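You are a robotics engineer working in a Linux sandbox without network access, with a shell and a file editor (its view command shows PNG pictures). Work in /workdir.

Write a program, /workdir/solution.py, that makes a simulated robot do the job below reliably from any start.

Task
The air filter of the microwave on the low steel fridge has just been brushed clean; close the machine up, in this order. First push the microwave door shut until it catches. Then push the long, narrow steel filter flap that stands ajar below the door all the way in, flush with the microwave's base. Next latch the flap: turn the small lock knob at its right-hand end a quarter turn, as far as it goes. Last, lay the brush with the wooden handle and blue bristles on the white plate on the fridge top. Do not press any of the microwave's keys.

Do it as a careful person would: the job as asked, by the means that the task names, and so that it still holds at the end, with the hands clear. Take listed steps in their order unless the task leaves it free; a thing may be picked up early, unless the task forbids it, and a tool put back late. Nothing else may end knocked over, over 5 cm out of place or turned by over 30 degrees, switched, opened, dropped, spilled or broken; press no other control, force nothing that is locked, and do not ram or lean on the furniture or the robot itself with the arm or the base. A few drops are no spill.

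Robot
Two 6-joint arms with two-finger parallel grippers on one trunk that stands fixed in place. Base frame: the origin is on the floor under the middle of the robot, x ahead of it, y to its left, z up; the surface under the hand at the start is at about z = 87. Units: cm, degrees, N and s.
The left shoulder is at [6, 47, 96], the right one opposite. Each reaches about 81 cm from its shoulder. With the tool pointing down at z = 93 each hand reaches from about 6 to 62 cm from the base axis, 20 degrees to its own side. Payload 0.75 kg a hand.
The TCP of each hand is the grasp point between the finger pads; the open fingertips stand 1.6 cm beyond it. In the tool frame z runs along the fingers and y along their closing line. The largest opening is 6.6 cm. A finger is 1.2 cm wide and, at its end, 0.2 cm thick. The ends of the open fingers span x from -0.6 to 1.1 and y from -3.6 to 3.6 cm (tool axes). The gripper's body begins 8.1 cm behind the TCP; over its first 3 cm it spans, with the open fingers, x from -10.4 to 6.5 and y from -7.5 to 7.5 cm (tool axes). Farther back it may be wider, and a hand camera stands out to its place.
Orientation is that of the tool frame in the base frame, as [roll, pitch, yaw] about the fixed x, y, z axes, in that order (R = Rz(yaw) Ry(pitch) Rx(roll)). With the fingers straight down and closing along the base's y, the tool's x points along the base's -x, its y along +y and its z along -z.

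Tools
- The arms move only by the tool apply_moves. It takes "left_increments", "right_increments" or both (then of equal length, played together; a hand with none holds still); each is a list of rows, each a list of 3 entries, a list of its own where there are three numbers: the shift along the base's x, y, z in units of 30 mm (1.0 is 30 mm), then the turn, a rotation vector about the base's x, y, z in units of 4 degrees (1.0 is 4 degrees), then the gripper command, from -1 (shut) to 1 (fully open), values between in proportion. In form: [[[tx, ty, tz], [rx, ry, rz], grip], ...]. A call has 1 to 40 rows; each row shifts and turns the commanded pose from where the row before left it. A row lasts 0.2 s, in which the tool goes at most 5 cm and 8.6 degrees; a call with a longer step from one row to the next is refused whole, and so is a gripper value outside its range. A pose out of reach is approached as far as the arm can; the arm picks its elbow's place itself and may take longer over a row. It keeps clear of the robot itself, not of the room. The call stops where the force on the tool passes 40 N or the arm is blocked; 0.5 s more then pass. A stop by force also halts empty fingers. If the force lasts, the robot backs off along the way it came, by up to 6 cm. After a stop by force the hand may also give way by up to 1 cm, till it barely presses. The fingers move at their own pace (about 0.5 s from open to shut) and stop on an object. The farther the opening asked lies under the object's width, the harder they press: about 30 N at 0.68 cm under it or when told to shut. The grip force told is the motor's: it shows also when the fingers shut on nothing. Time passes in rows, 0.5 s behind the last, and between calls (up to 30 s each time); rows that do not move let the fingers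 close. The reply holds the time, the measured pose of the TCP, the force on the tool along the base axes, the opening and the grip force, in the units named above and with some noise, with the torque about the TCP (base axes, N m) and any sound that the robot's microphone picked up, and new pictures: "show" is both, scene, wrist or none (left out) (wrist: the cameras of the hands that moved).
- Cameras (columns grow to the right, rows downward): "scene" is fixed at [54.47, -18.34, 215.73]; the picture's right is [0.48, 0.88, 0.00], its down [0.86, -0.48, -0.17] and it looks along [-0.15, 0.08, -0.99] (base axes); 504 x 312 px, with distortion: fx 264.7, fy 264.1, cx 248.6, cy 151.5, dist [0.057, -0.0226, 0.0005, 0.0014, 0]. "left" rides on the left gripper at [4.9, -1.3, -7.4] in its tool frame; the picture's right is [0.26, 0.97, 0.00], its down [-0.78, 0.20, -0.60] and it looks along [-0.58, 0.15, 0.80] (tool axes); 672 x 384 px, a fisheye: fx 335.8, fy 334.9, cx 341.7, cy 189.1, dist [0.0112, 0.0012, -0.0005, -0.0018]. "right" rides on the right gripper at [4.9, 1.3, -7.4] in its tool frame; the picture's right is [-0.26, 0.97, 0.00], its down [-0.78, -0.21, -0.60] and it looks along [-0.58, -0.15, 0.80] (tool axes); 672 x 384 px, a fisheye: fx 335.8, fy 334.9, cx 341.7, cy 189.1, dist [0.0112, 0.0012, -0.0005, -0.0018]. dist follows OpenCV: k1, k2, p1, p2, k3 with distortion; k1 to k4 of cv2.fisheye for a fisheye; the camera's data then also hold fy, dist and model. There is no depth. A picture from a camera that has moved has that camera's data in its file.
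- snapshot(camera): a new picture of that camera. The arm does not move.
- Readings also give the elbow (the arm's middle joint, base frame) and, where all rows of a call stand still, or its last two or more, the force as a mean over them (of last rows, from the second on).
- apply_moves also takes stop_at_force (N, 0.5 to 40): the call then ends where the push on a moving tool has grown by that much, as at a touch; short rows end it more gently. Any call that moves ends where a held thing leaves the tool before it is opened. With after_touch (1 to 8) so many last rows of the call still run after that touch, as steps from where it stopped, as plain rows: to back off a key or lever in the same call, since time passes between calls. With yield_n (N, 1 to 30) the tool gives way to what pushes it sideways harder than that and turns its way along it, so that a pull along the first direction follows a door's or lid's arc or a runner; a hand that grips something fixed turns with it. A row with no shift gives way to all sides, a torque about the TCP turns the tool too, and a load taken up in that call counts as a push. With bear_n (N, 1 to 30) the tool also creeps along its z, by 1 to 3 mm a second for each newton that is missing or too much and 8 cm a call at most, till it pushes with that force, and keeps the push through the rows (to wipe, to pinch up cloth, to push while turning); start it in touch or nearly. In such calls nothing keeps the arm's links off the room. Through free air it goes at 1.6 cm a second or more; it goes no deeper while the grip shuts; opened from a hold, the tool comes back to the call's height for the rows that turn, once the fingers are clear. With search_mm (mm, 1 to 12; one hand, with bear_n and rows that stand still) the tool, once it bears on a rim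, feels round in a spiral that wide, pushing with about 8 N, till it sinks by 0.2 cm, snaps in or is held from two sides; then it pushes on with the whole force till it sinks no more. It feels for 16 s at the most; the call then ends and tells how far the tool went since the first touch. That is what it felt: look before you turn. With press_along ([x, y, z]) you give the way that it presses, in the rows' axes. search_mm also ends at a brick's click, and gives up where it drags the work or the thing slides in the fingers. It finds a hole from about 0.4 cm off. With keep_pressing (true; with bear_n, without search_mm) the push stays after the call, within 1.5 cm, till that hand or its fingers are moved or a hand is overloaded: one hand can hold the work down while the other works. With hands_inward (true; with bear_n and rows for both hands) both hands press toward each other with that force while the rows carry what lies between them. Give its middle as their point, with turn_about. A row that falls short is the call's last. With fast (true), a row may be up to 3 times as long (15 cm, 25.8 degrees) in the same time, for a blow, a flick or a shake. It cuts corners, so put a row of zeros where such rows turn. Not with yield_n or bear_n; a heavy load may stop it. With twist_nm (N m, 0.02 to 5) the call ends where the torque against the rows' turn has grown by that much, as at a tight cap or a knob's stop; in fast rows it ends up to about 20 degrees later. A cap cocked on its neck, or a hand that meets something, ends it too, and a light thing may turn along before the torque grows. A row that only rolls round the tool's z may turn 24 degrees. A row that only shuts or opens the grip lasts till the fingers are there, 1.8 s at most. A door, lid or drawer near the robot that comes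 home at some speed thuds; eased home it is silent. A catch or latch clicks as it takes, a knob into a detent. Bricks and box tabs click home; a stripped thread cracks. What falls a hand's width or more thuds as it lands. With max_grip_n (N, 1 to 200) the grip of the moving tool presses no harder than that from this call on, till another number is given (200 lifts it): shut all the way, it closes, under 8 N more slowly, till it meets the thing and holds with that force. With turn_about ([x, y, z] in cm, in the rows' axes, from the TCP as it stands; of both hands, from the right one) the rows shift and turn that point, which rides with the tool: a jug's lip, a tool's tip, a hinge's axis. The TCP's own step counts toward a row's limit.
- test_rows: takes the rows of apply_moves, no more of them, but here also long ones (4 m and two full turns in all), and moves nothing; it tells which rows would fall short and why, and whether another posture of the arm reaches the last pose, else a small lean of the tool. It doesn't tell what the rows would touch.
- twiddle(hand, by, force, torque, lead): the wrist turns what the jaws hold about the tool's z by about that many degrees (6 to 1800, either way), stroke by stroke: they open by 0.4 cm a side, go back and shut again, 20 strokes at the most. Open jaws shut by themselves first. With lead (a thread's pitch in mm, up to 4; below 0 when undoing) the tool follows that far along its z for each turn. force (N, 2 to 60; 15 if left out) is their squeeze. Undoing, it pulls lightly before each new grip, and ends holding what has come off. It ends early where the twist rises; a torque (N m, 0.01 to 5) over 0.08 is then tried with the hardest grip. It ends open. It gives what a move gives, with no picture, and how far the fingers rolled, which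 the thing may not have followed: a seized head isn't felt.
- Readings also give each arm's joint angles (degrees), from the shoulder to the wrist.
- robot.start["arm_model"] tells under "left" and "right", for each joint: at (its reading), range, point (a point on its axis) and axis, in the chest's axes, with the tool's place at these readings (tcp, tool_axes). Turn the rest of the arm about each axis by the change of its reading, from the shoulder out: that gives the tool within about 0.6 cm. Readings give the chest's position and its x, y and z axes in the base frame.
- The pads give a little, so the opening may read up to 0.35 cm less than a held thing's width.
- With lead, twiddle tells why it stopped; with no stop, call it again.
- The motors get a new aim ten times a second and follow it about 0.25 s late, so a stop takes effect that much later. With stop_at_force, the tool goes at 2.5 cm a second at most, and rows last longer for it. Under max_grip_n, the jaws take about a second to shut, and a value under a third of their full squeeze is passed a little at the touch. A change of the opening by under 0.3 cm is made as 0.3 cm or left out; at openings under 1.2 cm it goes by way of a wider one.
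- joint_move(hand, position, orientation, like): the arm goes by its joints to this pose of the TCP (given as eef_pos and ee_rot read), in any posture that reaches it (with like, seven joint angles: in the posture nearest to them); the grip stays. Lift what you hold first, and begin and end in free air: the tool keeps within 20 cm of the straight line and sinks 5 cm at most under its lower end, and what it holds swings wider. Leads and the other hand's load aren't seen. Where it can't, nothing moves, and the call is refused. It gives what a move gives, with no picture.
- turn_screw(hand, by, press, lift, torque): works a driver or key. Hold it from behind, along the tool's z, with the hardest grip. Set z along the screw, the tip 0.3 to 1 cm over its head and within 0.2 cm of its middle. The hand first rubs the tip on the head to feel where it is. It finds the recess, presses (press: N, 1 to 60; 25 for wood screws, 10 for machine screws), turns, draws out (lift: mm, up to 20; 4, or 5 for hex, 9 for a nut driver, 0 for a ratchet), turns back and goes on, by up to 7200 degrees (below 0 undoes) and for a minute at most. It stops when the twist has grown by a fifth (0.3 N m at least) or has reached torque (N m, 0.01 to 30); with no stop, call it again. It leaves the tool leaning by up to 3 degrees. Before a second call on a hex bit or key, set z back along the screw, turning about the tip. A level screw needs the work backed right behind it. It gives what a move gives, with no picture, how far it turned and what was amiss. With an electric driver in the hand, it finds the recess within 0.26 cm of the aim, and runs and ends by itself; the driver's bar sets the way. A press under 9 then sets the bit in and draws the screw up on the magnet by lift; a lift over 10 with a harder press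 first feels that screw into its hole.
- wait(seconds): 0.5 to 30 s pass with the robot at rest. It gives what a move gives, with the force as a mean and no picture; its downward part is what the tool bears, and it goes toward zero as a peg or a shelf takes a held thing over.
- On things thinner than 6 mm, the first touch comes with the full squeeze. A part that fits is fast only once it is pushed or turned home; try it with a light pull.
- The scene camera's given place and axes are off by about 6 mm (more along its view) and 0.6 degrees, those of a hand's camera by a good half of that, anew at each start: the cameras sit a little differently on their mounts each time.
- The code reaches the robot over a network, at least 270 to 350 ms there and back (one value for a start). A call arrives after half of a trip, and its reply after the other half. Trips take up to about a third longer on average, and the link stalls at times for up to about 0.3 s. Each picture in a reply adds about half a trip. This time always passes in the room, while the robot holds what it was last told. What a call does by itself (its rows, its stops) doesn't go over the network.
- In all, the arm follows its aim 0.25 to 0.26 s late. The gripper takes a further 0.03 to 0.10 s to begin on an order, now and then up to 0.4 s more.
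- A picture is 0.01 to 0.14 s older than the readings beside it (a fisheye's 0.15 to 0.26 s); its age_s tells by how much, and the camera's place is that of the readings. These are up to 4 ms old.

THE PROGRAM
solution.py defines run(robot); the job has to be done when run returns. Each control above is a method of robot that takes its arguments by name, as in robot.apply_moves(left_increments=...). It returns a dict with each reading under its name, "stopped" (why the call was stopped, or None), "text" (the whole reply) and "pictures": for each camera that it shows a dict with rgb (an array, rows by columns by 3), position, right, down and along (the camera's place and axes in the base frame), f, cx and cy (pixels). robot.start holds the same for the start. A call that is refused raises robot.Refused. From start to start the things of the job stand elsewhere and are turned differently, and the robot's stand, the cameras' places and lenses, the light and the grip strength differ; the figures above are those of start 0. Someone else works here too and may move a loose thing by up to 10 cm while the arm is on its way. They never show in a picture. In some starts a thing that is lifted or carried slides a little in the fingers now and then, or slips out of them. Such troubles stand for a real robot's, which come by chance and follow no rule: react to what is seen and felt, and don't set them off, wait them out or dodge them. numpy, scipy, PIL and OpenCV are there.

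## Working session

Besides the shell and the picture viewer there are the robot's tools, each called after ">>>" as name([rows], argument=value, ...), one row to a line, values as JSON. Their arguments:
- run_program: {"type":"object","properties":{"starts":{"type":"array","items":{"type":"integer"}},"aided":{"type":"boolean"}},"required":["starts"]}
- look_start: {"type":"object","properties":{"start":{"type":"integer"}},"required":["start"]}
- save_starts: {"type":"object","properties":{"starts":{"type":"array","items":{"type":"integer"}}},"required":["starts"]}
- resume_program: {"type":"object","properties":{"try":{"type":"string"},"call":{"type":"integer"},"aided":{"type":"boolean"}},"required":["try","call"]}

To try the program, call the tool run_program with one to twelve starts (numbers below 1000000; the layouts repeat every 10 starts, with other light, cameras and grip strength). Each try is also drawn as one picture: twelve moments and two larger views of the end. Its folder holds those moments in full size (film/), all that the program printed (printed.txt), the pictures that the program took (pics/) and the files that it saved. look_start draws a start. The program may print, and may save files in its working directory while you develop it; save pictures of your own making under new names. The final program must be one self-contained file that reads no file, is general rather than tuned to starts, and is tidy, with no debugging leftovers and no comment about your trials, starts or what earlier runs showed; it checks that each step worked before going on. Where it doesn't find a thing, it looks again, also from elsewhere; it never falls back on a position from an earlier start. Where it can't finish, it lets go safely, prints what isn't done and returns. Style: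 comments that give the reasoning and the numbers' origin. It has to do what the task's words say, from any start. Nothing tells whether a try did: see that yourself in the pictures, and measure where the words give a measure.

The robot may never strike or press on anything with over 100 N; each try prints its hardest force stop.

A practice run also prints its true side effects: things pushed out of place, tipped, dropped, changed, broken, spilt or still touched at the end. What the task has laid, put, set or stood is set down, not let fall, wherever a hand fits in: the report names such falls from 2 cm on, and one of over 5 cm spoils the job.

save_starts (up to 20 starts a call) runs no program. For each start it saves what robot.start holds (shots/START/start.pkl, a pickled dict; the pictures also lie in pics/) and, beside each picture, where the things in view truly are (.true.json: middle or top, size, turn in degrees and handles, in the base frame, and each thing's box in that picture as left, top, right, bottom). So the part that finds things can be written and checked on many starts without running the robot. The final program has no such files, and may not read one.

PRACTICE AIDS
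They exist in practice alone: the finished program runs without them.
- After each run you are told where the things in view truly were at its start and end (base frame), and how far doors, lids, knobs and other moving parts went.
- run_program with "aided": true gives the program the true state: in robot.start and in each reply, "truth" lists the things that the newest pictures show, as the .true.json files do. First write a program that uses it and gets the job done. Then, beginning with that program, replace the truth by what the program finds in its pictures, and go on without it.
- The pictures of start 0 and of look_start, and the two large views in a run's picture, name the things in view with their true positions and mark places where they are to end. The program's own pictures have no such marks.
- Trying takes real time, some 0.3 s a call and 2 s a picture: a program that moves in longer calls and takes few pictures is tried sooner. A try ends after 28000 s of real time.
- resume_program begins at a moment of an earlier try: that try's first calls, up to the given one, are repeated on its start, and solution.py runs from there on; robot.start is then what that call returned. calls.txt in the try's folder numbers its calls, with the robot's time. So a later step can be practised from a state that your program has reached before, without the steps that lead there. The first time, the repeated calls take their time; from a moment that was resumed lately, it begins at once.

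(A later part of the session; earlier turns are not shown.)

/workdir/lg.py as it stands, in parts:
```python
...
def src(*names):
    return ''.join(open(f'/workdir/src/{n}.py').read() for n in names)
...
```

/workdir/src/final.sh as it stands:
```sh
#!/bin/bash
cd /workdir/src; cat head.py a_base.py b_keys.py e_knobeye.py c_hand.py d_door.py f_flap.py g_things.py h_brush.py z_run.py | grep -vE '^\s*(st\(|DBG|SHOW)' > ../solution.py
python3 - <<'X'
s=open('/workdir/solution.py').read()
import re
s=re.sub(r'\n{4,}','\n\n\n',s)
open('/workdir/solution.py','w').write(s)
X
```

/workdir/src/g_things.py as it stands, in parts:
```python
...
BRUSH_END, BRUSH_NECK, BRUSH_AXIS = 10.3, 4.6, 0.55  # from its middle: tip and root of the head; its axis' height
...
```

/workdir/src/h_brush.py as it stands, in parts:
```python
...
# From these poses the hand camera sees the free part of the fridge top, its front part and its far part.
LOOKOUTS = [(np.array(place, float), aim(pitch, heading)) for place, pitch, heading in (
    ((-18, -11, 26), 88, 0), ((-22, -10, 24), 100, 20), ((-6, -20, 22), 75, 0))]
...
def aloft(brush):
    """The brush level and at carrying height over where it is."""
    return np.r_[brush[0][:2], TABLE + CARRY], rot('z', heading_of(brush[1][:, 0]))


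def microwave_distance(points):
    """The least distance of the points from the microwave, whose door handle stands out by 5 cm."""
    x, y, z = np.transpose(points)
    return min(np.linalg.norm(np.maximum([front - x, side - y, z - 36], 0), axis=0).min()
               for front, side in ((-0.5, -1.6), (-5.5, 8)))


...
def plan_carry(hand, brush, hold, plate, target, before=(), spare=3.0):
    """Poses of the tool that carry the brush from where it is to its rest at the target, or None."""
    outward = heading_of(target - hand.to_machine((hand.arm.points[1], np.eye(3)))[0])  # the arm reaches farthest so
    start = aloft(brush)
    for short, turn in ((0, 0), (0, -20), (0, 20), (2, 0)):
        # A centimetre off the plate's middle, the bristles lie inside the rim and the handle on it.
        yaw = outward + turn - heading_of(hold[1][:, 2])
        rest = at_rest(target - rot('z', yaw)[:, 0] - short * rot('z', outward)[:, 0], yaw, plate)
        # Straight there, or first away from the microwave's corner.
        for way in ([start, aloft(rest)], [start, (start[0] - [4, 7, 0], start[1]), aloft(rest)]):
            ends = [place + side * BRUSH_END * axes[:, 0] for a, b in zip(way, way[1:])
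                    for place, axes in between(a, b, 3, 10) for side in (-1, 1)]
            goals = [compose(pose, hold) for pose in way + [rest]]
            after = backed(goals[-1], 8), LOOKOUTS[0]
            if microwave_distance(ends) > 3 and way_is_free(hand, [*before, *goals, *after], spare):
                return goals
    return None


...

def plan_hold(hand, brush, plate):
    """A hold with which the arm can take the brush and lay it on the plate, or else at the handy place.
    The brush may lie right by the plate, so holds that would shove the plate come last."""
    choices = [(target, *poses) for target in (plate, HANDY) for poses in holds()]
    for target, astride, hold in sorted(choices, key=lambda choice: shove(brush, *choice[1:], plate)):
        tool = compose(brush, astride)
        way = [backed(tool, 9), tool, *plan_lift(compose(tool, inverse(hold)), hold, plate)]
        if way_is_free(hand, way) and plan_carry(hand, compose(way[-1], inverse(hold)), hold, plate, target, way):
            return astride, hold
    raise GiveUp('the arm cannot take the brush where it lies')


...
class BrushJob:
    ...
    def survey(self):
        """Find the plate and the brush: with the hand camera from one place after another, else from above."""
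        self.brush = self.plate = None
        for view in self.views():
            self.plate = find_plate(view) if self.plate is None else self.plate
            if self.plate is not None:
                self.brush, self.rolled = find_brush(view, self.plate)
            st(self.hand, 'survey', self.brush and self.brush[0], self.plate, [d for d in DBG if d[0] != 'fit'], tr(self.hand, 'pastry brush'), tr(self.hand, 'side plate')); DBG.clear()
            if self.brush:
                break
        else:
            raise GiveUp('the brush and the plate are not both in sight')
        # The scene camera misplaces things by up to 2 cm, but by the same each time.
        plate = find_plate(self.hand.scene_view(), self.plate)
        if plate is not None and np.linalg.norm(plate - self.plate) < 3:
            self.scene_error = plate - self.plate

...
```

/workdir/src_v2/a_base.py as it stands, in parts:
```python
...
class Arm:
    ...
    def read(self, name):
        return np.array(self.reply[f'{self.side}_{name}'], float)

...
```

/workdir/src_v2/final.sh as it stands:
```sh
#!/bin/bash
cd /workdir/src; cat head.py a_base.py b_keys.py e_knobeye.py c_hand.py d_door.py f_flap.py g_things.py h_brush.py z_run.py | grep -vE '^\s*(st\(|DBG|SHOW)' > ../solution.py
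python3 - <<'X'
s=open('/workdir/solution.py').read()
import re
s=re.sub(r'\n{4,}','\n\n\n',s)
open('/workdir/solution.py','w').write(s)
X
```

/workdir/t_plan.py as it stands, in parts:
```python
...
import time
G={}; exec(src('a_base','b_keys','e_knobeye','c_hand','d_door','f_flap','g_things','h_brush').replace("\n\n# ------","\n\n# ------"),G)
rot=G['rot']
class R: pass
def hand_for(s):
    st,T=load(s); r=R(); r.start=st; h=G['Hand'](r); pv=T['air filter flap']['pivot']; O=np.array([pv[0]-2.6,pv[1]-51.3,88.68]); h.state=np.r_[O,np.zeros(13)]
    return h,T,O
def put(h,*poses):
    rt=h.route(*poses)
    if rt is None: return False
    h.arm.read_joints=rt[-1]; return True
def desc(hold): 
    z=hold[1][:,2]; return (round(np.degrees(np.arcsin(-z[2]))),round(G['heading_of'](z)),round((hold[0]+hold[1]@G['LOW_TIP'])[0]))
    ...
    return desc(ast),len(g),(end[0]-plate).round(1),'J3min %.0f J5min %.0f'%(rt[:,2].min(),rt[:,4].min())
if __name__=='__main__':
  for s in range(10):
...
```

```bash
cd /workdir && cp src/h_brush.py /tmp/h_before.py && python3 - <<'X'
p='src/h_brush.py'; s=open(p).read()
a="""            ends = [place + side * BRUSH_END * axes[:, 0] for a, b in zip(way, way[1:])
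                    for place, axes in between(a, b, 3, 10) for side in (-1, 1)]
"""
b="""            ends = [place + side * BRUSH_END * axes[:, 0]
                    for place, axes in between(*way[-2:], 3, 10) for side in (-1, 1)]
"""
assert s.count(a)==1
s=s.replace(a,b)
a="        # Straight there, or first away from the microwave's corner.\n"
assert s.count(a)==1
s=s.replace(a,"        # Straight there, or first away from the microwave's corner; only the last leg can come nearer to it.\n")
open(p,'w').write(s)
X
cat > t_mc2.py <<'X'
import sys,numpy as np
from lg import src
import t_plan
from t_plan import hand_for,put,desc
from multiprocessing import Pool
base=src('a_base','b_keys','e_knobeye','c_hand','d_door','f_flap','g_things')
V=[]
for f in ('/tmp/h_before.py','src/h_brush.py'): G={}; exec(base+open(f).read(),G); V.append(G)
rot=G['rot']
def one(s):
    rng=np.random.default_rng(s); h,T,O=hand_for(s); b=T['pastry brush']; p=T['side plate']; put(h,G['LOOKOUTS'][0])
    plate=np.r_[p['centre'][:2],87]-O; out=[]; n=0
    for _ in range(400):
        place=np.r_[b['centre'][:2],87]-O+rng.uniform(4,10)*rot('z',rng.uniform(0,360))[:,0]; R=rot('z',b['yaw']+rng.normal()*6)
        pts=place+np.outer(np.linspace(-10.3,10.3,15),R[:,0]); d=G['microwave_distance'](pts)
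        if d<1.2 or np.linalg.norm((pts-plate)[:,:2],axis=1).min()<11 or place[0]<-14 or place[1]<-31: continue
        n+=1
        if d>6 or len(out)>=9: continue
        res=[]
        for W in V:
            try: res.append(desc(W['plan_hold'](h,(place,R),plate)[0]))
            except W['GiveUp']: res.append(None)
        out.append(res); 
        if None in res: print(s,place[:2].round(1),round(G['heading_of'](R[:,0])),round(d,1),res,flush=True)
    return out
if __name__=='__main__':
    with Pool(2) as p: r=sum(p.map(one,range(10),1),[])
    print(len(r),'near the microwave; no plan before/after',[sum(x[k] is None for x in r) for k in (0,1)],'differ',sum(x[0]!=x[1] for x in r))
X
time OMP_NUM_THREADS=1 timeout 570 python3 t_mc2.py
```

```text
2 [ 5.2 -4.8] -171 1.6 [None, None]
9 [-7.4  1.3] -63 4.8 [None, (45, 30, -6)]
9 [-3.4  0.1] -61 1.8 [None, None]
9 [-5.6  0.2] -65 3.4 [None, None]
90 near the microwave; no plan before/after [4, 3] differ 1
real	0m48.494s
user	1m32.960s
sys	0m0.143s
```

```bash
cd /workdir && src/final.sh && md5sum solution.py && awk 'length>120{print "long", FNR}' solution.py; grep -nE 'DBG|SHOW|truth|NOTES|pickle|open\(' solution.py; diff final_v3.py solution.py
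```

```text
485d9b842c8ae0b7527c47d6847ee19d  solution.py
921c921
<         # Straight there, or first away from the microwave's corner.
---
>         # Straight there, or first away from the microwave's corner; only the last leg can come nearer to it.
923,924c923,924
<             ends = [place + side * BRUSH_END * axes[:, 0] for a, b in zip(way, way[1:])
<                     for place, axes in between(a, b, 3, 10) for side in (-1, 1)]
---
>             ends = [place + side * BRUSH_END * axes[:, 0]
>                     for place, axes in between(*way[-2:], 3, 10) for side in (-1, 1)]
```

>>> run_program(starts=[7310,90441,622,18003,574,432105,8866,29847,160058,349])

```text
start 7310: the program ran to its end; ended at 178 s after 94 calls; force stops 0; side effects: none; picture: runs/032_start7310/film.png
truly, at the start (base frame, cm): microwave door middle [37.5, 20.7, 107.2], turned to 20.0 degrees (shut 0.0, open 105.0); air filter flap middle [39.8, 15.0, 88.6], turned to 15.0 degrees (shut 0.0, open 60.0); filter lock knob middle [32.8, -9.1, 88.7], turned to 90.0 degrees (shut 0.0, open 90.0); pastry brush middle [44.7, -24.8, 87.6], turned 60.0 degrees; side plate middle [67.2, -33.7, 88.0], turned 167.0 degrees; number one key middle [44.0, -7.4, 113.1], slid to -0.0 (shut 0.0, open 0.2); number three key middle [44.0, -7.4, 109.6], slid to -0.0 (shut 0.0, open 0.2); half power key middle [44.0, -5.2, 111.8], slid to -0.0 (shut 0.0, open 0.2); double portion key middle [44.0, -5.2, 96.2], slid to -0.0 (shut 0.0, open 0.2)
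truly, at the end (base frame, cm): microwave door middle [44.9, 19.4, 107.2], turned to 0.0 degrees (shut 0.0, open 105.0); pastry brush middle [66.1, -34.1, 89.4], turned 13.0 degrees; side plate middle [67.2, -33.7, 88.0], turned 167.0 degrees; defrost key middle [44.0, -5.2, 113.8], slid to -0.0 (shut 0.0, open 0.2); half power key middle [44.0, -5.2, 111.8], slid to -0.0 (shut 0.0, open 0.2); medium power key middle [44.0, -5.2, 109.7], slid to -0.0 (shut 0.0, open 0.2); double portion key middle [44.0, -5.2, 96.2], slid to -0.0 (shut 0.0, open 0.2); wing dish middle [59.3, 18.4, 95.7], turned -90.0 degrees
truly, parts that move: microwave door turns from 0 (shut) to 105 (open) degrees: 20 at the start, 0 to 20 on the way, 0 at the end; air filter flap turns from 0 (shut) to 60 (open) degrees: 15 at the start, -0 to 15 on the way, 0 at the end; filter lock knob turns from 0 (shut) to 90 (open) degrees: 90 at the start, -0 to 90 on the way, 0.1 at the end; number one key slides from 0 (shut) to 2 (open) mm: -0 at the start, -0 to -0 on the way, -0 at the end; number three key slides from 0 (shut) to 2 (open) mm: -0 at the start, -0 to -0 on the way, -0 at the end; half power key slides from 0 (shut) to 2 (open) mm: -0 at the start, -0 to -0 on the way, -0 at the end; double portion key slides from 0 (shut) to 2 (open) mm: -0 at the start, -0 to -0 on the way, -0 at the end; number two key slides from 0 (shut) to 2 (open) mm: -0 at the start, -0 to -0 on the way, -0 at the end
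The door is shut, the flap is in and latched, and the brush lies on the plate.

start 90441: the program ran to its end; ended at 165 s after 90 calls; force stops 0; side effects: none; picture: runs/032_start90441/film.png
truly, at the start (base frame, cm): microwave door middle [42.5, 20.7, 107.2], turned to 20.0 degrees (shut 0.0, open 105.0); air filter flap middle [44.8, 15.0, 88.6], turned to 15.0 degrees (shut 0.0, open 60.0); filter lock knob middle [37.8, -9.1, 88.7], turned to 90.0 degrees (shut 0.0, open 90.0); pastry brush middle [41.9, -25.0, 87.6], turned -55.0 degrees; side plate middle [65.2, -28.3, 88.0], turned 81.0 degrees; number four key middle [49.0, -9.7, 109.6], slid to -0.0 (shut 0.0, open 0.2); number one key middle [49.0, -7.5, 113.1], slid to -0.0 (shut 0.0, open 0.2); number three key middle [49.0, -7.5, 109.6], slid to -0.0 (shut 0.0, open 0.2); number six key middle [49.0, -9.7, 106.1], slid to -0.0 (shut 0.0, open 0.2); number five key middle [49.0, -7.5, 106.1], slid to -0.0 (shut 0.0, open 0.2); chicken drumette middle [60.2, 23.4, 96.4], turned 33.0 degrees; chicken drumette middle [64.3, 18.6, 96.6], turned 115.0 degrees; chicken wing flat middle [65.3, 12.1, 96.4], turned -166.0 degrees; wing dish middle [64.3, 18.4, 95.7], turned -90.0 degrees
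truly, at the end (base frame, cm): microwave door middle [49.9, 19.4, 107.2], turned to 0.0 degrees (shut 0.0, open 105.0); air filter flap middle [51.6, 14.1, 88.6], turned to 0.1 degrees (shut 0.0, open 60.0); filter lock knob middle [51.0, -11.0, 88.6], turned to -0.0 degrees (shut 0.0, open 90.0); pastry brush middle [64.3, -29.1, 89.4], turned 19.0 degrees; side plate middle [65.3, -28.3, 88.0], turned 81.0 degrees; number four key middle [49.0, -9.7, 109.6], slid to -0.0 (shut 0.0, open 0.2); number one key middle [49.0, -7.5, 113.1], slid to -0.0 (shut 0.0, open 0.2); number three key middle [49.0, -7.5, 109.6], slid to -0.0 (shut 0.0, open 0.2); number six key middle [49.0, -9.7, 106.1], slid to -0.0 (shut 0.0, open 0.2); defrost key middle [49.0, -5.2, 113.8], slid to -0.0 (shut 0.0, open 0.2); half power key middle [49.0, -5.2, 111.8], slid to -0.0 (shut 0.0, open 0.2); number five key middle [49.0, -7.5, 106.1], slid to -0.0 (shut 0.0, open 0.2); medium power key middle [49.0, -5.2, 109.7], slid to -0.0 (shut 0.0, open 0.2); chicken drumette middle [60.2, 23.4, 96.4], turned 33.0 degrees; wing dish middle [64.3, 18.4, 95.7], turned -90.0 degrees
truly, parts that move: microwave door turns from 0 (shut) to 105 (open) degrees: 20 at the start, -0 to 20 on the way, 0 at the end; air filter flap turns from 0 (shut) to 60 (open) degrees: 15 at the start, -0 to 15 on the way, 0.1 at the end; filter lock knob turns from 0 (shut) to 90 (open) degrees: 90 at the start, -0 to 90 on the way, -0 at the end; number four key slides from 0 (shut) to 2 (open) mm: -0 at the start, -0 to -0 on the way, -0 at the end; number one key slides from 0 (shut) to 2 (open) mm: -0 at the start, -0 to -0 on the way, -0 at the end; number three key slides from 0 (shut) to 2 (open) mm: -0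 at the start, -0 to -0 on the way, -0 at the end; number six key slides from 0 (shut) to 2 (open) mm: -0 at the start, -0 to -0 on the way, -0 at the end; number five key slides from 0 (shut) to 2 (open) mm: -0 at the start, -0 to -0 on the way, -0 at the end
The door is shut, the flap is in and latched, and the brush lies on the plate.

start 622: the program ran to its end; ended at 172 s after 93 calls; force stops 0; side effects: none; picture: runs/032_start622/film.png
truly, at the start (base frame, cm): microwave door middle [42.5, 20.7, 107.2], turned to 20.0 degrees (shut 0.0, open 105.0); air filter flap middle [44.8, 15.0, 88.6], turned to 15.0 degrees (shut 0.0, open 60.0); filter lock knob middle [37.8, -9.1, 88.7], turned to 90.0 degrees (shut 0.0, open 90.0); pastry brush middle [47.7, -20.8, 87.6], turned -162.0 degrees; side plate middle [73.4, -30.4, 88.0], turned -26.0 degrees; number two key middle [49.0, -9.7, 113.1], slid to -0.0 (shut 0.0, open 0.2); number four key middle [49.0, -9.7, 109.6], slid to -0.0 (shut 0.0, open 0.2); number six key middle [49.0, -9.7, 106.1], slid to -0.0 (shut 0.0, open 0.2); number eight key middle [49.0, -9.7, 102.5], slid to -0.0 (shut 0.0, open 0.2); number zero key middle [49.0, -9.7, 99.0], slid to -0.0 (shut 0.0, open 0.2); ten more seconds key middle [49.0, -8.6, 96.2], slid to -0.0 (shut 0.0, open 0.2)
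truly, at the end (base frame, cm): microwave door middle [49.9, 19.4, 107.2], turned to 0.0 degrees (shut 0.0, open 105.0); pastry brush middle [74.3, -30.1, 89.5], turned -166.0 degrees; side plate middle [73.3, -30.4, 88.0], turned -25.0 degrees; defrost key middle [49.0, -5.2, 113.8], slid to -0.0 (shut 0.0, open 0.2); half power key middle [49.0, -5.2, 111.8], slid to -0.0 (shut 0.0, open 0.2); medium power key middle [49.0, -5.2, 109.7], slid to -0.0 (shut 0.0, open 0.2); full power key middle [49.0, -5.2, 107.7], slid to -0.0 (shut 0.0, open 0.2); chicken drumette middle [57.4, 15.7, 96.5], turned 110.0 degrees; wing dish middle [64.2, 18.4, 95.7], turned -90.0 degrees
truly, parts that move: microwave door turns from 0 (shut) to 105 (open) degrees: 20 at the start, 0 to 20 on the way, 0 at the end; air filter flap turns from 0 (shut) to 60 (open) degrees: 15 at the start, -0 to 15 on the way, 0 at the end; filter lock knob turns from 0 (shut) to 90 (open) degrees: 90 at the start, -0 to 90 on the way, -0 at the end; number two key slides from 0 (shut) to 2 (open) mm: -0 at the start, -0 to -0 on the way, -0 at the end; number four key slides from 0 (shut) to 2 (open) mm: -0 at the start, -0 to -0 on the way, -0 at the end; number six key slides from 0 (shut) to 2 (open) mm: -0 at the start, -0 to -0 on the way, -0 at the end; number eight key slides from 0 (shut) to 2 (open) mm: -0 at the start, -0 to -0 on the way, -0 at the end; number zero key slides from 0 (shut) to 2 (open) mm: -0 at the start, -0 to -0 on the way, -0 at the end
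The door is shut, the flap is in and latched, and the brush lies on the plate.

start 18003: the program ran to its end; ended at 196 s after 108 calls; force stops 0; side effects: none; picture: runs/032_start18003/film.png
truly, at the start (base frame, cm): microwave door middle [37.5, 20.7, 107.2], turned to 20.0 degrees (shut 0.0, open 105.0); air filter flap middle [39.8, 15.0, 88.6], turned to 15.0 degrees (shut 0.0, open 60.0); filter lock knob middle [32.8, -9.1, 88.7], turned to 90.0 degrees (shut 0.0, open 90.0); pastry brush middle [40.4, -25.9, 87.6], turned -150.0 degrees; side plate middle [65.5, -26.0, 88.0], turned 3.0 degrees; defrost key middle [44.0, -5.2, 113.8], slid to -0.0 (shut 0.0, open 0.2); half power key middle [44.0, -5.2, 111.8], slid to -0.0 (shut 0.0, open 0.2); medium power key middle [44.0, -5.2, 109.7], slid to -0.0 (shut 0.0, open 0.2)
truly, at the end (base frame, cm): microwave door middle [44.9, 19.4, 107.2], turned to 0.0 degrees (shut 0.0, open 105.0); pastry brush middle [66.4, -26.2, 89.5], turned -160.0 degrees; side plate middle [65.6, -26.0, 88.0], turned 3.0 degrees; medium power key middle [44.0, -5.2, 109.7], slid to -0.0 (shut 0.0, open 0.2); full power key middle [44.0, -5.2, 107.7], slid to -0.0 (shut 0.0, open 0.2); time key middle [44.0, -5.2, 104.9], slid to -0.0 (shut 0.0, open 0.2); chicken drumette middle [59.3, 18.6, 96.6], turned 115.0 degrees; wing dish middle [59.2, 18.4, 95.7], turned -90.0 degrees; chicken wing flat middle [60.3, 12.1, 96.4], turned -166.0 degrees
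truly, parts that move: microwave door turns from 0 (shut) to 105 (open) degrees: 20 at the start, -0 to 20 on the way, 0 at the end; air filter flap turns from 0 (shut) to 60 (open) degrees: 15 at the start, -0 to 15 on the way, 0 at the end; filter lock knob turns from 0 (shut) to 90 (open) degrees: 90 at the start, -0 to 90 on the way, 0.1 at the end; defrost key slides from 0 (shut) to 2 (open) mm: -0 at the start, -0 to -0 on the way, -0 at the end; half power key slides from 0 (shut) to 2 (open) mm: -0 at the start, -0 to -0 on the way, -0 at the end; medium power key slides from 0 (shut) to 2 (open) mm: -0 at the start, -0 to -0 on the way, -0 at the end; number two key slides from 0 (shut) to 2 (open) mm: -0 at the start, -0 to -0 on the way, -0 at the end; number four key slides from 0 (shut) to 2 (open) mm: -0 at the start, -0 to -0 on the way, -0 at the end
Once more: the brush is not where it was.
The door is shut, the flap is in and latched, and the brush lies on the plate.

start 574: the program ran to its end; ended at 179 s after 93 calls; force stops 0; side effects: none; picture: runs/032_start574/film.png
truly, at the start (base frame, cm): microwave door middle [42.5, 20.7, 107.2], turned to 20.0 degrees (shut 0.0, open 105.0); air filter flap middle [44.8, 15.0, 88.6], turned to 15.0 degrees (shut 0.0, open 60.0); filter lock knob middle [37.8, -9.1, 88.7], turned to 90.0 degrees (shut 0.0, open 90.0); pastry brush middle [43.8, -25.9, 87.6], turned 93.0 degrees; side plate middle [66.8, -26.9, 88.0], turned 84.0 degrees; defrost key middle [49.0, -5.2, 113.8], slid to -0.0 (shut 0.0, open 0.2)
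truly, at the end (base frame, cm): microwave door middle [49.9, 19.4, 107.2], turned to 0.0 degrees (shut 0.0, open 105.0); pastry brush middle [65.5, -27.3, 89.4], turned 20.0 degrees; side plate middle [66.9, -26.9, 88.0], turned 84.0 degrees; medium power key middle [49.0, -5.2, 109.7], slid to -0.0 (shut 0.0, open 0.2); chicken wing flat middle [60.9, 16.8, 96.3], turned -66.0 degrees; wing dish middle [64.2, 18.4, 95.7], turned -90.0 degrees; chicken wing flat middle [65.3, 12.1, 96.4], turned -166.0 degrees
truly, parts that move: microwave door turns from 0 (shut) to 105 (open) degrees: 20 at the start, 0 to 20 on the way, 0 at the end; air filter flap turns from 0 (shut) to 60 (open) degrees: 15 at the start, -0 to 15 on the way, 0 at the end; filter lock knob turns from 0 (shut) to 90 (open) degrees: 90 at the start, -0 to 90 on the way, 0 at the end; defrost key slides from 0 (shut) to 2 (open) mm: -0 at the start, -0 to -0 on the way, -0 at the end; number two key slides from 0 (shut) to 2 (open) mm: -0 at the start, -0 to -0 on the way, -0 at the end; number four key slides from 0 (shut) to 2 (open) mm: -0 at the start, -0 to -0 on the way, -0 at the end; number six key slides from 0 (shut) to 2 (open) mm: -0 at the start, -0 to -0 on the way, -0 at the end; number one key slides from 0 (shut) to 2 (open) mm: -0 at the start, -0 to -0 on the way, -0 at the end
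The door is shut, the flap is in and latched, and the brush lies on the plate.

start 432105: the program ran to its end; ended at 189 s after 96 calls; force stops 0; side effects: none; picture: runs/032_start432105/film.png
truly, at the start (base frame, cm): microwave door middle [47.5, 20.7, 107.2], turned to 20.0 degrees (shut 0.0, open 105.0); air filter flap middle [49.8, 15.0, 88.6], turned to 15.0 degrees (shut 0.0, open 60.0); pastry brush middle [53.6, -33.1, 87.6], turned 117.0 degrees; side plate middle [76.4, -34.0, 88.0], turned 179.0 degrees; number two key middle [54.0, -9.7, 113.1], slid to -0.0 (shut 0.0, open 0.2); number four key middle [54.0, -9.7, 109.6], slid to -0.0 (shut 0.0, open 0.2); number six key middle [54.0, -9.7, 106.1], slid to -0.0 (shut 0.0, open 0.2); number eight key middle [54.0, -9.7, 102.5], slid to -0.0 (shut 0.0, open 0.2); number zero key middle [54.0, -9.7, 99.0], slid to -0.0 (shut 0.0, open 0.2); ten more seconds key middle [54.0, -8.6, 96.2], slid to -0.0 (shut 0.0, open 0.2)
truly, at the end (base frame, cm): microwave door middle [54.9, 19.4, 107.2], turned to 0.0 degrees (shut 0.0, open 105.0); pastry brush middle [77.1, -34.0, 89.5], turned -169.0 degrees; side plate middle [76.4, -34.0, 88.0], turned 179.0 degrees; half power key middle [54.0, -5.2, 111.8], slid to -0.0 (shut 0.0, open 0.2); medium power key middle [54.0, -5.2, 109.7], slid to -0.0 (shut 0.0, open 0.2); full power key middle [54.0, -5.2, 107.7], slid to -0.0 (shut 0.0, open 0.2); time key middle [54.0, -5.2, 104.9], slid to -0.0 (shut 0.0, open 0.2); chicken wing flat middle [65.9, 16.8, 96.3], turned -66.0 degrees; chicken drumette middle [69.3, 18.6, 96.6], turned 115.0 degrees
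truly, parts that move: microwave door turns from 0 (shut) to 105 (open) degrees: 20 at the start, 0 to 20 on the way, 0 at the end; air filter flap turns from 0 (shut) to 60 (open) degrees: 15 at the start, 0 to 15 on the way, 0 at the end; number two key slides from 0 (shut) to 2 (open) mm: -0 at the start, -0 to -0 on the way, -0 at the end; number four key slides from 0 (shut) to 2 (open) mm: -0 at the start, -0 to -0 on the way, -0 at the end; number six key slides from 0 (shut) to 2 (open) mm: -0 at the start, -0 to -0 on the way, -0 at the end; number eight key slides from 0 (shut) to 2 (open) mm: -0 at the start, -0 to -0 on the way, -0 at the end; number zero key slides from 0 (shut) to 2 (open) mm: -0 at the start, -0 to -0 on the way, -0 at the end; ten more seconds key slides from 0 (shut) to 2 (open) mm: -0 at the start, -0 to -0 on the way, -0 at the end
The door is shut, the flap is in and latched, and the brush lies on the plate.

start 8866: the program ran to its end; ended at 166 s after 90 calls; force stops 0; side effects: none; picture: runs/032_start8866/film.png
truly, at the start (base frame, cm): microwave door middle [42.5, 15.7, 107.2], turned to 20.0 degrees (shut 0.0, open 105.0); air filter flap middle [44.8, 10.0, 88.6], turned to 15.0 degrees (shut 0.0, open 60.0); filter lock knob middle [37.8, -14.1, 88.7], turned to 90.0 degrees (shut 0.0, open 90.0); pastry brush middle [40.2, -34.1, 87.6], turned 44.0 degrees; side plate middle [65.5, -38.8, 88.0], turned 96.0 degrees; number nine key middle [49.0, -12.4, 99.0], slid to -0.0 (shut 0.0, open 0.2); ten more seconds key middle [49.0, -13.6, 96.2], slid to -0.0 (shut 0.0, open 0.2); start key middle [49.0, -10.2, 98.8], slid to -0.0 (shut 0.0, open 0.2); double portion key middle [49.0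, -10.2, 96.2], slid to -0.0 (shut 0.0, open 0.2)
truly, at the end (base frame, cm): microwave door middle [49.9, 14.4, 107.2], turned to 0.0 degrees (shut 0.0, open 105.0); pastry brush middle [65.1, -39.1, 89.5], turned 9.0 degrees; side plate middle [65.5, -38.8, 88.0], turned 96.0 degrees; half power key middle [49.0, -10.2, 111.8], slid to -0.0 (shut 0.0, open 0.2); medium power key middle [49.0, -10.2, 109.7], slid to -0.0 (shut 0.0, open 0.2); full power key middle [49.0, -10.2, 107.7], slid to -0.0 (shut 0.0, open 0.2); number nine key middle [49.0, -12.4, 99.0], slid to -0.0 (shut 0.0, open 0.2); ten more seconds key middle [49.0, -13.6, 96.2], slid to -0.0 (shut 0.0, open 0.2); start key middle [49.0, -10.2, 98.8], slid to -0.0 (shut 0.0, open 0.2); chicken drumette middle [64.3, 13.6, 96.6], turned 115.0 degrees; wing dish middle [64.3, 13.4, 95.7], turned -90.0 degrees; chicken wing flat middle [65.3, 7.1, 96.4], turned -166.0 degrees
truly, parts that move: microwave door turns from 0 (shut) to 105 (open) degrees: 20 at the start, -0 to 20 on the way, 0 at the end; air filter flap turns from 0 (shut) to 60 (open) degrees: 15 at the start, -0 to 15 on the way, 0 at the end; filter lock knob turns from 0 (shut) to 90 (open) degrees: 90 at the start, -0 to 90 on the way, 0 at the end; number nine key slides from 0 (shut) to 2 (open) mm: -0 at the start, -0 to -0 on the way, -0 at the end; ten more seconds key slides from 0 (shut) to 2 (open) mm: -0 at the start, -0 to -0 on the way, -0 at the end; start key slides from 0 (shut) to 2 (open) mm: -0 at the start, -0 to -0 on the way, -0 at the end; double portion key slides from 0 (shut) to 2 (open) mm: -0 at the start, -0 to -0 on the way, -0 at the end; number two key slides from 0 (shut) to 2 (open) mm: -0 at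 the start, -0 to -0 on the way, -0 at the end
The door is shut, the flap is in and latched, and the brush lies on the plate.

start 29847: the program ran to its end; ended at 175 s after 95 calls; force stops 0; side effects: none; picture: runs/032_start29847/film.png
truly, at the start (base frame, cm): microwave door middle [37.5, 20.7, 107.2], turned to 20.0 degrees (shut 0.0, open 105.0); air filter flap middle [39.8, 15.0, 88.6], turned to 15.0 degrees (shut 0.0, open 60.0); filter lock knob middle [32.8, -9.1, 88.7], turned to 90.0 degrees (shut 0.0, open 90.0); pastry brush middle [44.3, -30.7, 87.6], turned 74.0 degrees; side plate middle [63.4, -27.6, 88.0], turned 71.0 degrees; chicken wing flat middle [55.9, 16.8, 96.3], turned -66.0 degrees
truly, at the end (base frame, cm): microwave door middle [44.9, 19.4, 107.2], turned to 0.0 degrees (shut 0.0, open 105.0); pastry brush middle [62.1, -28.2, 89.3], turned 20.0 degrees; side plate middle [63.5, -27.6, 88.0], turned 71.0 degrees; half power key middle [44.0, -5.2, 111.8], slid to -0.0 (shut 0.0, open 0.2); medium power key middle [44.0, -5.2, 109.7], slid to -0.0 (shut 0.0, open 0.2); full power key middle [44.0, -5.2, 107.7], slid to -0.0 (shut 0.0, open 0.2); time key middle [44.0, -5.2, 104.9], slid to -0.0 (shut 0.0, open 0.2); chicken drumette middle [59.3, 18.6, 96.6], turned 115.0 degrees; wing dish middle [59.3, 18.4, 95.7], turned -90.0 degrees; chicken wing flat middle [62.8, 19.5, 96.5], turned -70.0 degrees; chicken wing flat middle [60.3, 12.1, 96.4], turned -166.0 degrees
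truly, parts that move: microwave door turns from 0 (shut) to 105 (open) degrees: 20 at the start, 0 to 20 on the way, 0 at the end; air filter flap turns from 0 (shut) to 60 (open) degrees: 15 at the start, -0 to 15 on the way, 0 at the end; filter lock knob turns from 0 (shut) to 90 (open) degrees: 90 at the start, -0 to 90 on the way, 0.1 at the end; number two key slides from 0 (shut) to 2 (open) mm: -0 at the start, -0 to -0 on the way, -0 at the end; number four key slides from 0 (shut) to 2 (open) mm: -0 at the start, -0 to -0 on the way, -0 at the end; number six key slides from 0 (shut) to 2 (open) mm: -0 at the start, -0 to -0 on the way, -0 at the end; number one key slides from 0 (shut) to 2 (open) mm: -0 at the start, -0 to -0 on the way, -0 at the end; number three key slides from 0 (shut) to 2 (open) mm: -0 at the start, -0 to -0 on the way, -0 at the end
The door is shut, the flap is in and latched, and the brush lies on the plate.

start 160058: the program ran to its end; ended at 165 s after 92 calls; force stops 0; side effects: none; picture: runs/032_start160058/film.png
truly, at the start (base frame, cm): microwave door middle [42.5, 20.7, 107.2], turned to 20.0 degrees (shut 0.0, open 105.0); air filter flap middle [44.8, 15.0, 88.6], turned to 15.0 degrees (shut 0.0, open 60.0); filter lock knob middle [37.8, -9.1, 88.7], turned to 90.0 degrees (shut 0.0, open 90.0); pastry brush middle [39.3, -25.9, 87.6], turned -74.0 degrees; side plate middle [64.2, -30.8, 88.0], turned -112.0 degrees; number two key middle [49.0, -9.7, 113.1], slid to -0.0 (shut 0.0, open 0.2); number four key middle [49.0, -9.7, 109.6], slid to -0.0 (shut 0.0, open 0.2); number six key middle [49.0, -9.7, 106.1], slid to -0.0 (shut 0.0, open 0.2); number eight key middle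 [49.0, -9.7, 102.5], slid to -0.0 (shut 0.0, open 0.2); double portion key middle [49.0, -5.2, 96.2], slid to -0.0 (shut 0.0, open 0.2)
truly, at the end (base frame, cm): microwave door middle [49.9, 19.4, 107.2], turned to 0.0 degrees (shut 0.0, open 105.0); pastry brush middle [62.8, -30.8, 89.4], turned 16.0 degrees; side plate middle [64.3, -30.8, 88.0], turned -112.0 degrees; full power key middle [49.0, -5.2, 107.7], slid to -0.0 (shut 0.0, open 0.2); double portion key middle [49.0, -5.2, 96.2], slid to -0.0 (shut 0.0, open 0.2); wing dish middle [64.3, 18.4, 95.7], turned -90.0 degrees
truly, parts that move: microwave door turns from 0 (shut) to 105 (open) degrees: 20 at the start, 0 to 20 on the way, 0 at the end; air filter flap turns from 0 (shut) to 60 (open) degrees: 15 at the start, -0 to 15 on the way, 0 at the end; filter lock knob turns from 0 (shut) to 90 (open) degrees: 90 at the start, -0 to 90 on the way, -0 at the end; number two key slides from 0 (shut) to 2 (open) mm: -0 at the start, -0 to -0 on the way, -0 at the end; number four key slides from 0 (shut) to 2 (open) mm: -0 at the start, -0 to -0 on the way, -0 at the end; number six key slides from 0 (shut) to 2 (open) mm: -0 at the start, -0 to -0 on the way, -0 at the end; number eight key slides from 0 (shut) to 2 (open) mm: -0 at the start, -0 to -0 on the way, -0 at the end; double portion key slides from 0 (shut) to 2 (open) mm: -0 at the start, -0 to -0 on the way, -0 at the end
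The door is shut, the flap is in and latched, and the brush lies on the plate.

start 349: the program ran to its end; ended at 181 s after 98 calls; force stops 0; side effects: none; picture: runs/032_start349/film.png
truly, at the start (base frame, cm): microwave door middle [37.5, 20.7, 107.2], turned to 20.0 degrees (shut 0.0, open 105.0); air filter flap middle [39.8, 15.0, 88.6], turned to 15.0 degrees (shut 0.0, open 60.0); filter lock knob middle [32.8, -9.1, 88.7], turned to 90.0 degrees (shut 0.0, open 90.0); pastry brush middle [33.5, -17.8, 87.6], turned -66.0 degrees; side plate middle [61.2, -33.9, 88.0], turned -74.0 degrees; number two key middle [44.0, -9.7, 113.1], slid to -0.0 (shut 0.0, open 0.2); number four key middle [44.0, -9.7, 109.6], slid to -0.0 (shut 0.0, open 0.2); number one key middle [44.0, -7.4, 113.1], slid to -0.0 (shut 0.0, open 0.2); number three key middle [44.0, -7.4, 109.6], slid to -0.0 (shut 0.0, open 0.2); number six key middle [44.0, -9.7, 106.1], slid to -0.0 (shut 0.0, open 0.2); defrost key middle [44.0, -5.2, 113.8], slid to -0.0 (shut 0.0, open 0.2); half power key middle [44.0, -5.2, 111.8], slid to -0.0 (shut 0.0, open 0.2); medium power key middle [44.0, -5.2, 109.7], slid to -0.0 (shut 0.0, open 0.2); number five key middle [44.0, -7.4, 106.1], slid to -0.0 (shut 0.0, open 0.2); number eight key middle [44.0, -9.7, 102.5], slid to -0.0 (shut 0.0, open 0.2); time key middle [44.0, -5.2, 104.9], slid to -0.0 (shut 0.0, open 0.2)
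truly, at the end (base frame, cm): microwave door middle [44.9, 19.4, 107.2], turned to 0.0 degrees (shut 0.0, open 105.0); pastry brush middle [59.8, -34.7, 89.3], turned 14.0 degrees; side plate middle [61.3, -33.9, 88.0], turned -73.0 degrees; number two key middle [44.0, -9.7, 113.1], slid to -0.0 (shut 0.0, open 0.2); number four key middle [44.0, -9.7, 109.6], slid to -0.0 (shut 0.0, open 0.2); number one key middle [44.0, -7.4, 113.1], slid to -0.0 (shut 0.0, open 0.2); number six key middle [44.0, -9.7, 106.1], slid to -0.0 (shut 0.0, open 0.2); number three key middle [44.0, -7.4, 109.6], slid to -0.0 (shut 0.0, open 0.2); defrost key middle [44.0, -5.2, 113.8], slid to -0.0 (shut 0.0, open 0.2); half power key middle [44.0, -5.2, 111.8], slid to -0.0 (shut 0.0, open 0.2); number five key middle [44.0, -7.4, 106.1], slid to -0.0 (shut 0.0, open 0.2); medium power key middle [44.0, -5.2, 109.7], slid to -0.0 (shut 0.0, open 0.2); number eight key middle [44.0, -9.7, 102.5], slid to -0.0 (shut 0.0, open 0.2); number seven key middle [44.0, -7.4, 102.5], slid to -0.0 (shut 0.0, open 0.2); time key middle [44.0, -5.2, 104.9], slid to -0.0 (shut 0.0, open 0.2); number zero key middle [44.0, -9.7, 99.0], slid to -0.0 (shut 0.0, open 0.2)
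truly, parts that move: microwave door turns from 0 (shut) to 105 (open) degrees: 20 at the start, 0 to 20 on the way, 0 at the end; air filter flap turns from 0 (shut) to 60 (open) degrees: 15 at the start, 0 to 15 on the way, 0.1 at the end; filter lock knob turns from 0 (shut) to 90 (open) degrees: 90 at the start, -0 to 90 on the way, -0 at the end; number two key slides from 0 (shut) to 2 (open) mm: -0 at the start, -0 to -0 on the way, -0 at the end; number four key slides from 0 (shut) to 2 (open) mm: -0 at the start, -0 to -0 on the way, -0 at the end; number one key slides from 0 (shut) to 2 (open) mm: -0 at the start, -0 to -0 on the way, -0 at the end; number three key slides from 0 (shut) to 2 (open) mm: -0 at the start, -0 to -0 on the way, -0 at the end; number six key slides from 0 (shut) to 2 (open) mm: -0 at the start, -0 to -0 on the way, -0 at the end
The door is shut, the flap is in and latched, and the brush lies on the plate.
```

```bash
cd /workdir && md5sum solution.py && ls && ls -d */032* 2>/dev/null; cat sheet.py
```

```text
485d9b842c8ae0b7527c47d6847ee19d  solution.py
brief.py
cal1.py
cams.pkl
e1.py
e2.py
e3.py
e4.py
e5.py
final_v1.py
final_v2.py
final_v3.py
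geo.py
jo.pkl
jo.py
kin.py
kp.py
lg.py
lib0.py
lv.py
mont.py
mount.py
notes.py
pics
plate_track.py
pnp7.pkl
rect.py
replay.py
runs
sheet.py
shots
solution.py
src
src_v1
src_v2
start0
summ.py
t.py
t_505.py
t_661.py
t_K.py
t_b.py
t_ba.py
t_ekf.py
t_false.py
t_h.py
t_held.py
t_jo.py
t_jo2.py
t_jo3.py
t_k.py
t_mc.py
t_mc2.py
t_mount.py
t_moved.py
t_plan.py
t_pnp.py
t_roll.py
t_route.py
t_slip.py
t_things.py
t_track.py
t_why.py
v.py
runs/032_start160058
runs/032_start18003
runs/032_start29847
runs/032_start349
runs/032_start432105
runs/032_start574
runs/032_start622
runs/032_start7310
runs/032_start8866
runs/032_start90441
import sys,glob
from PIL import Image, ImageDraw
d,lo,hi=sys.argv[1],int(sys.argv[2]),int(sys.argv[3])
fs=[f for f in sorted(glob.glob(f'/workdir/runs/{d}/pics/*.png')) if lo<=int(f.split('/')[-1][:3])<=hi and (len(sys.argv)<6 or sys.argv[5] in f)]
W,H=384,220
n=4; im=Image.new('RGB',(W*n,H*((len(fs)+n-1)//n)))
for k,f in enumerate(fs):
    t=Image.open(f).convert('RGB').resize((W,H)); ImageDraw.Draw(t).text((3,3),f.split('/')[-1],fill=(255,255,0)); im.paste(t,(k%n*W,k//n*H))
im.save(f'/workdir/pics/{sys.argv[4]}.png')
```

```bash
cd /workdir && cat runs/032_start432105/printed.txt; ls runs/032_start432105 runs/032_start432105/pics runs/032_start432105/film; python3 sheet.py 032_start432105 30 75 k432105 right
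```

```text
The door is shut, the flap is in and latched, and the brush lies on the plate.
runs/032_start432105:
calls.txt
film
film.png
pics
printed.txt
solution.py

runs/032_start432105/film:
00_0s.png
01_19s.png
02_34s.png
03_50s.png
04_69s.png
05_87s.png
06_98s.png
07_117s.png
08_146s.png
09_161s.png
10_175s.png
11_189s.png

runs/032_start432105/pics:
000_left.json
000_left.png
000_right.json
000_right.png
000_scene.json
000_scene.png
002_right.json
002_right.png
006_right.json
006_right.png
018_right.json
018_right.png
022_right.json
022_right.png
032_right.json
032_right.png
036_right.json
036_right.png
039_right.json
039_right.png
045_right.json
045_right.png
054_right.json
054_right.png
062_right.json
062_right.png
071_right.json
071_right.png
075_right.json
075_right.png
079_right.json
079_right.png
080_scene.json
080_scene.png
082_right.json
082_right.png
085_right.json
085_right.png
088_right.json
088_right.png
098_right.json
098_right.png
099_scene.json
099_scene.png
101_right.json
101_right.png
102_scene.json
102_scene.png
104_right.json
104_right.png
105_scene.json
105_scene.png
118_right.json
118_right.png
120_scene.json
120_scene.png
```

View /workdir/pics/k432105.png

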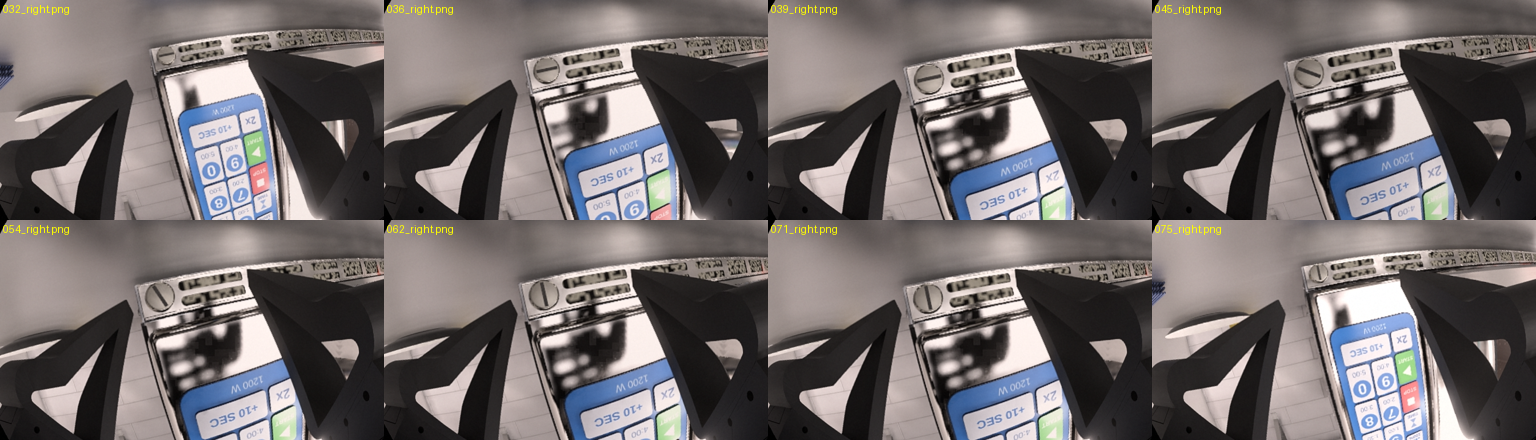

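```bash
cd /workdir && cat runs/032_start18003/printed.txt; ls runs/032_start18003/pics/*scene.png; python3 - <<'E'
import glob
from PIL import Image, ImageDraw
fs=sorted(glob.glob('runs/032_start18003/pics/*scene.png'))
im=Image.new('RGB',(504*3,312*((len(fs)+2)//3)))
for k,f in enumerate(fs):
    t=Image.open(f).convert('RGB'); ImageDraw.Draw(t).text((3,3),f.split('/')[-1],fill=(255,255,0)); im.paste(t,(k%3*504,k//3*312))
im.save('pics/s18003.png')
ds=sorted(glob.glob('runs/032_start*'))
ims=[]
for d in ds:
    f=sorted(glob.glob(d+'/film/*.png'))[-1]
    t=Image.open(f).convert('RGB'); t=t.resize((480,int(480*t.height/t.width))); ImageDraw.Draw(t).text((3,3),d.split('/')[-1],fill=(255,255,0)); ims.append(t)
h=ims[0].height
im=Image.new('RGB',(480*4,h*3))
for k,t in enumerate(ims): im.paste(t,(k%4*480,k//4*h))
im.save('pics/ends032.png')
E
for d in runs/032_start*; do md5sum $d/solution.py; done
```

```text
Once more: the brush is not where it was.
The door is shut, the flap is in and latched, and the brush lies on the plate.
runs/032_start18003/pics/000_scene.png
runs/032_start18003/pics/082_scene.png
runs/032_start18003/pics/094_scene.png
runs/032_start18003/pics/112_scene.png
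runs/032_start18003/pics/115_scene.png
runs/032_start18003/pics/118_scene.png
runs/032_start18003/pics/132_scene.png
485d9b842c8ae0b7527c47d6847ee19d  runs/032_start160058/solution.py
485d9b842c8ae0b7527c47d6847ee19d  runs/032_start18003/solution.py
485d9b842c8ae0b7527c47d6847ee19d  runs/032_start29847/solution.py
485d9b842c8ae0b7527c47d6847ee19d  runs/032_start349/solution.py
485d9b842c8ae0b7527c47d6847ee19d  runs/032_start432105/solution.py
485d9b842c8ae0b7527c47d6847ee19d  runs/032_start574/solution.py
485d9b842c8ae0b7527c47d6847ee19d  runs/032_start622/solution.py
485d9b842c8ae0b7527c47d6847ee19d  runs/032_start7310/solution.py
485d9b842c8ae0b7527c47d6847ee19d  runs/032_start8866/solution.py
485d9b842c8ae0b7527c47d6847ee19d  runs/032_start90441/solution.py
```

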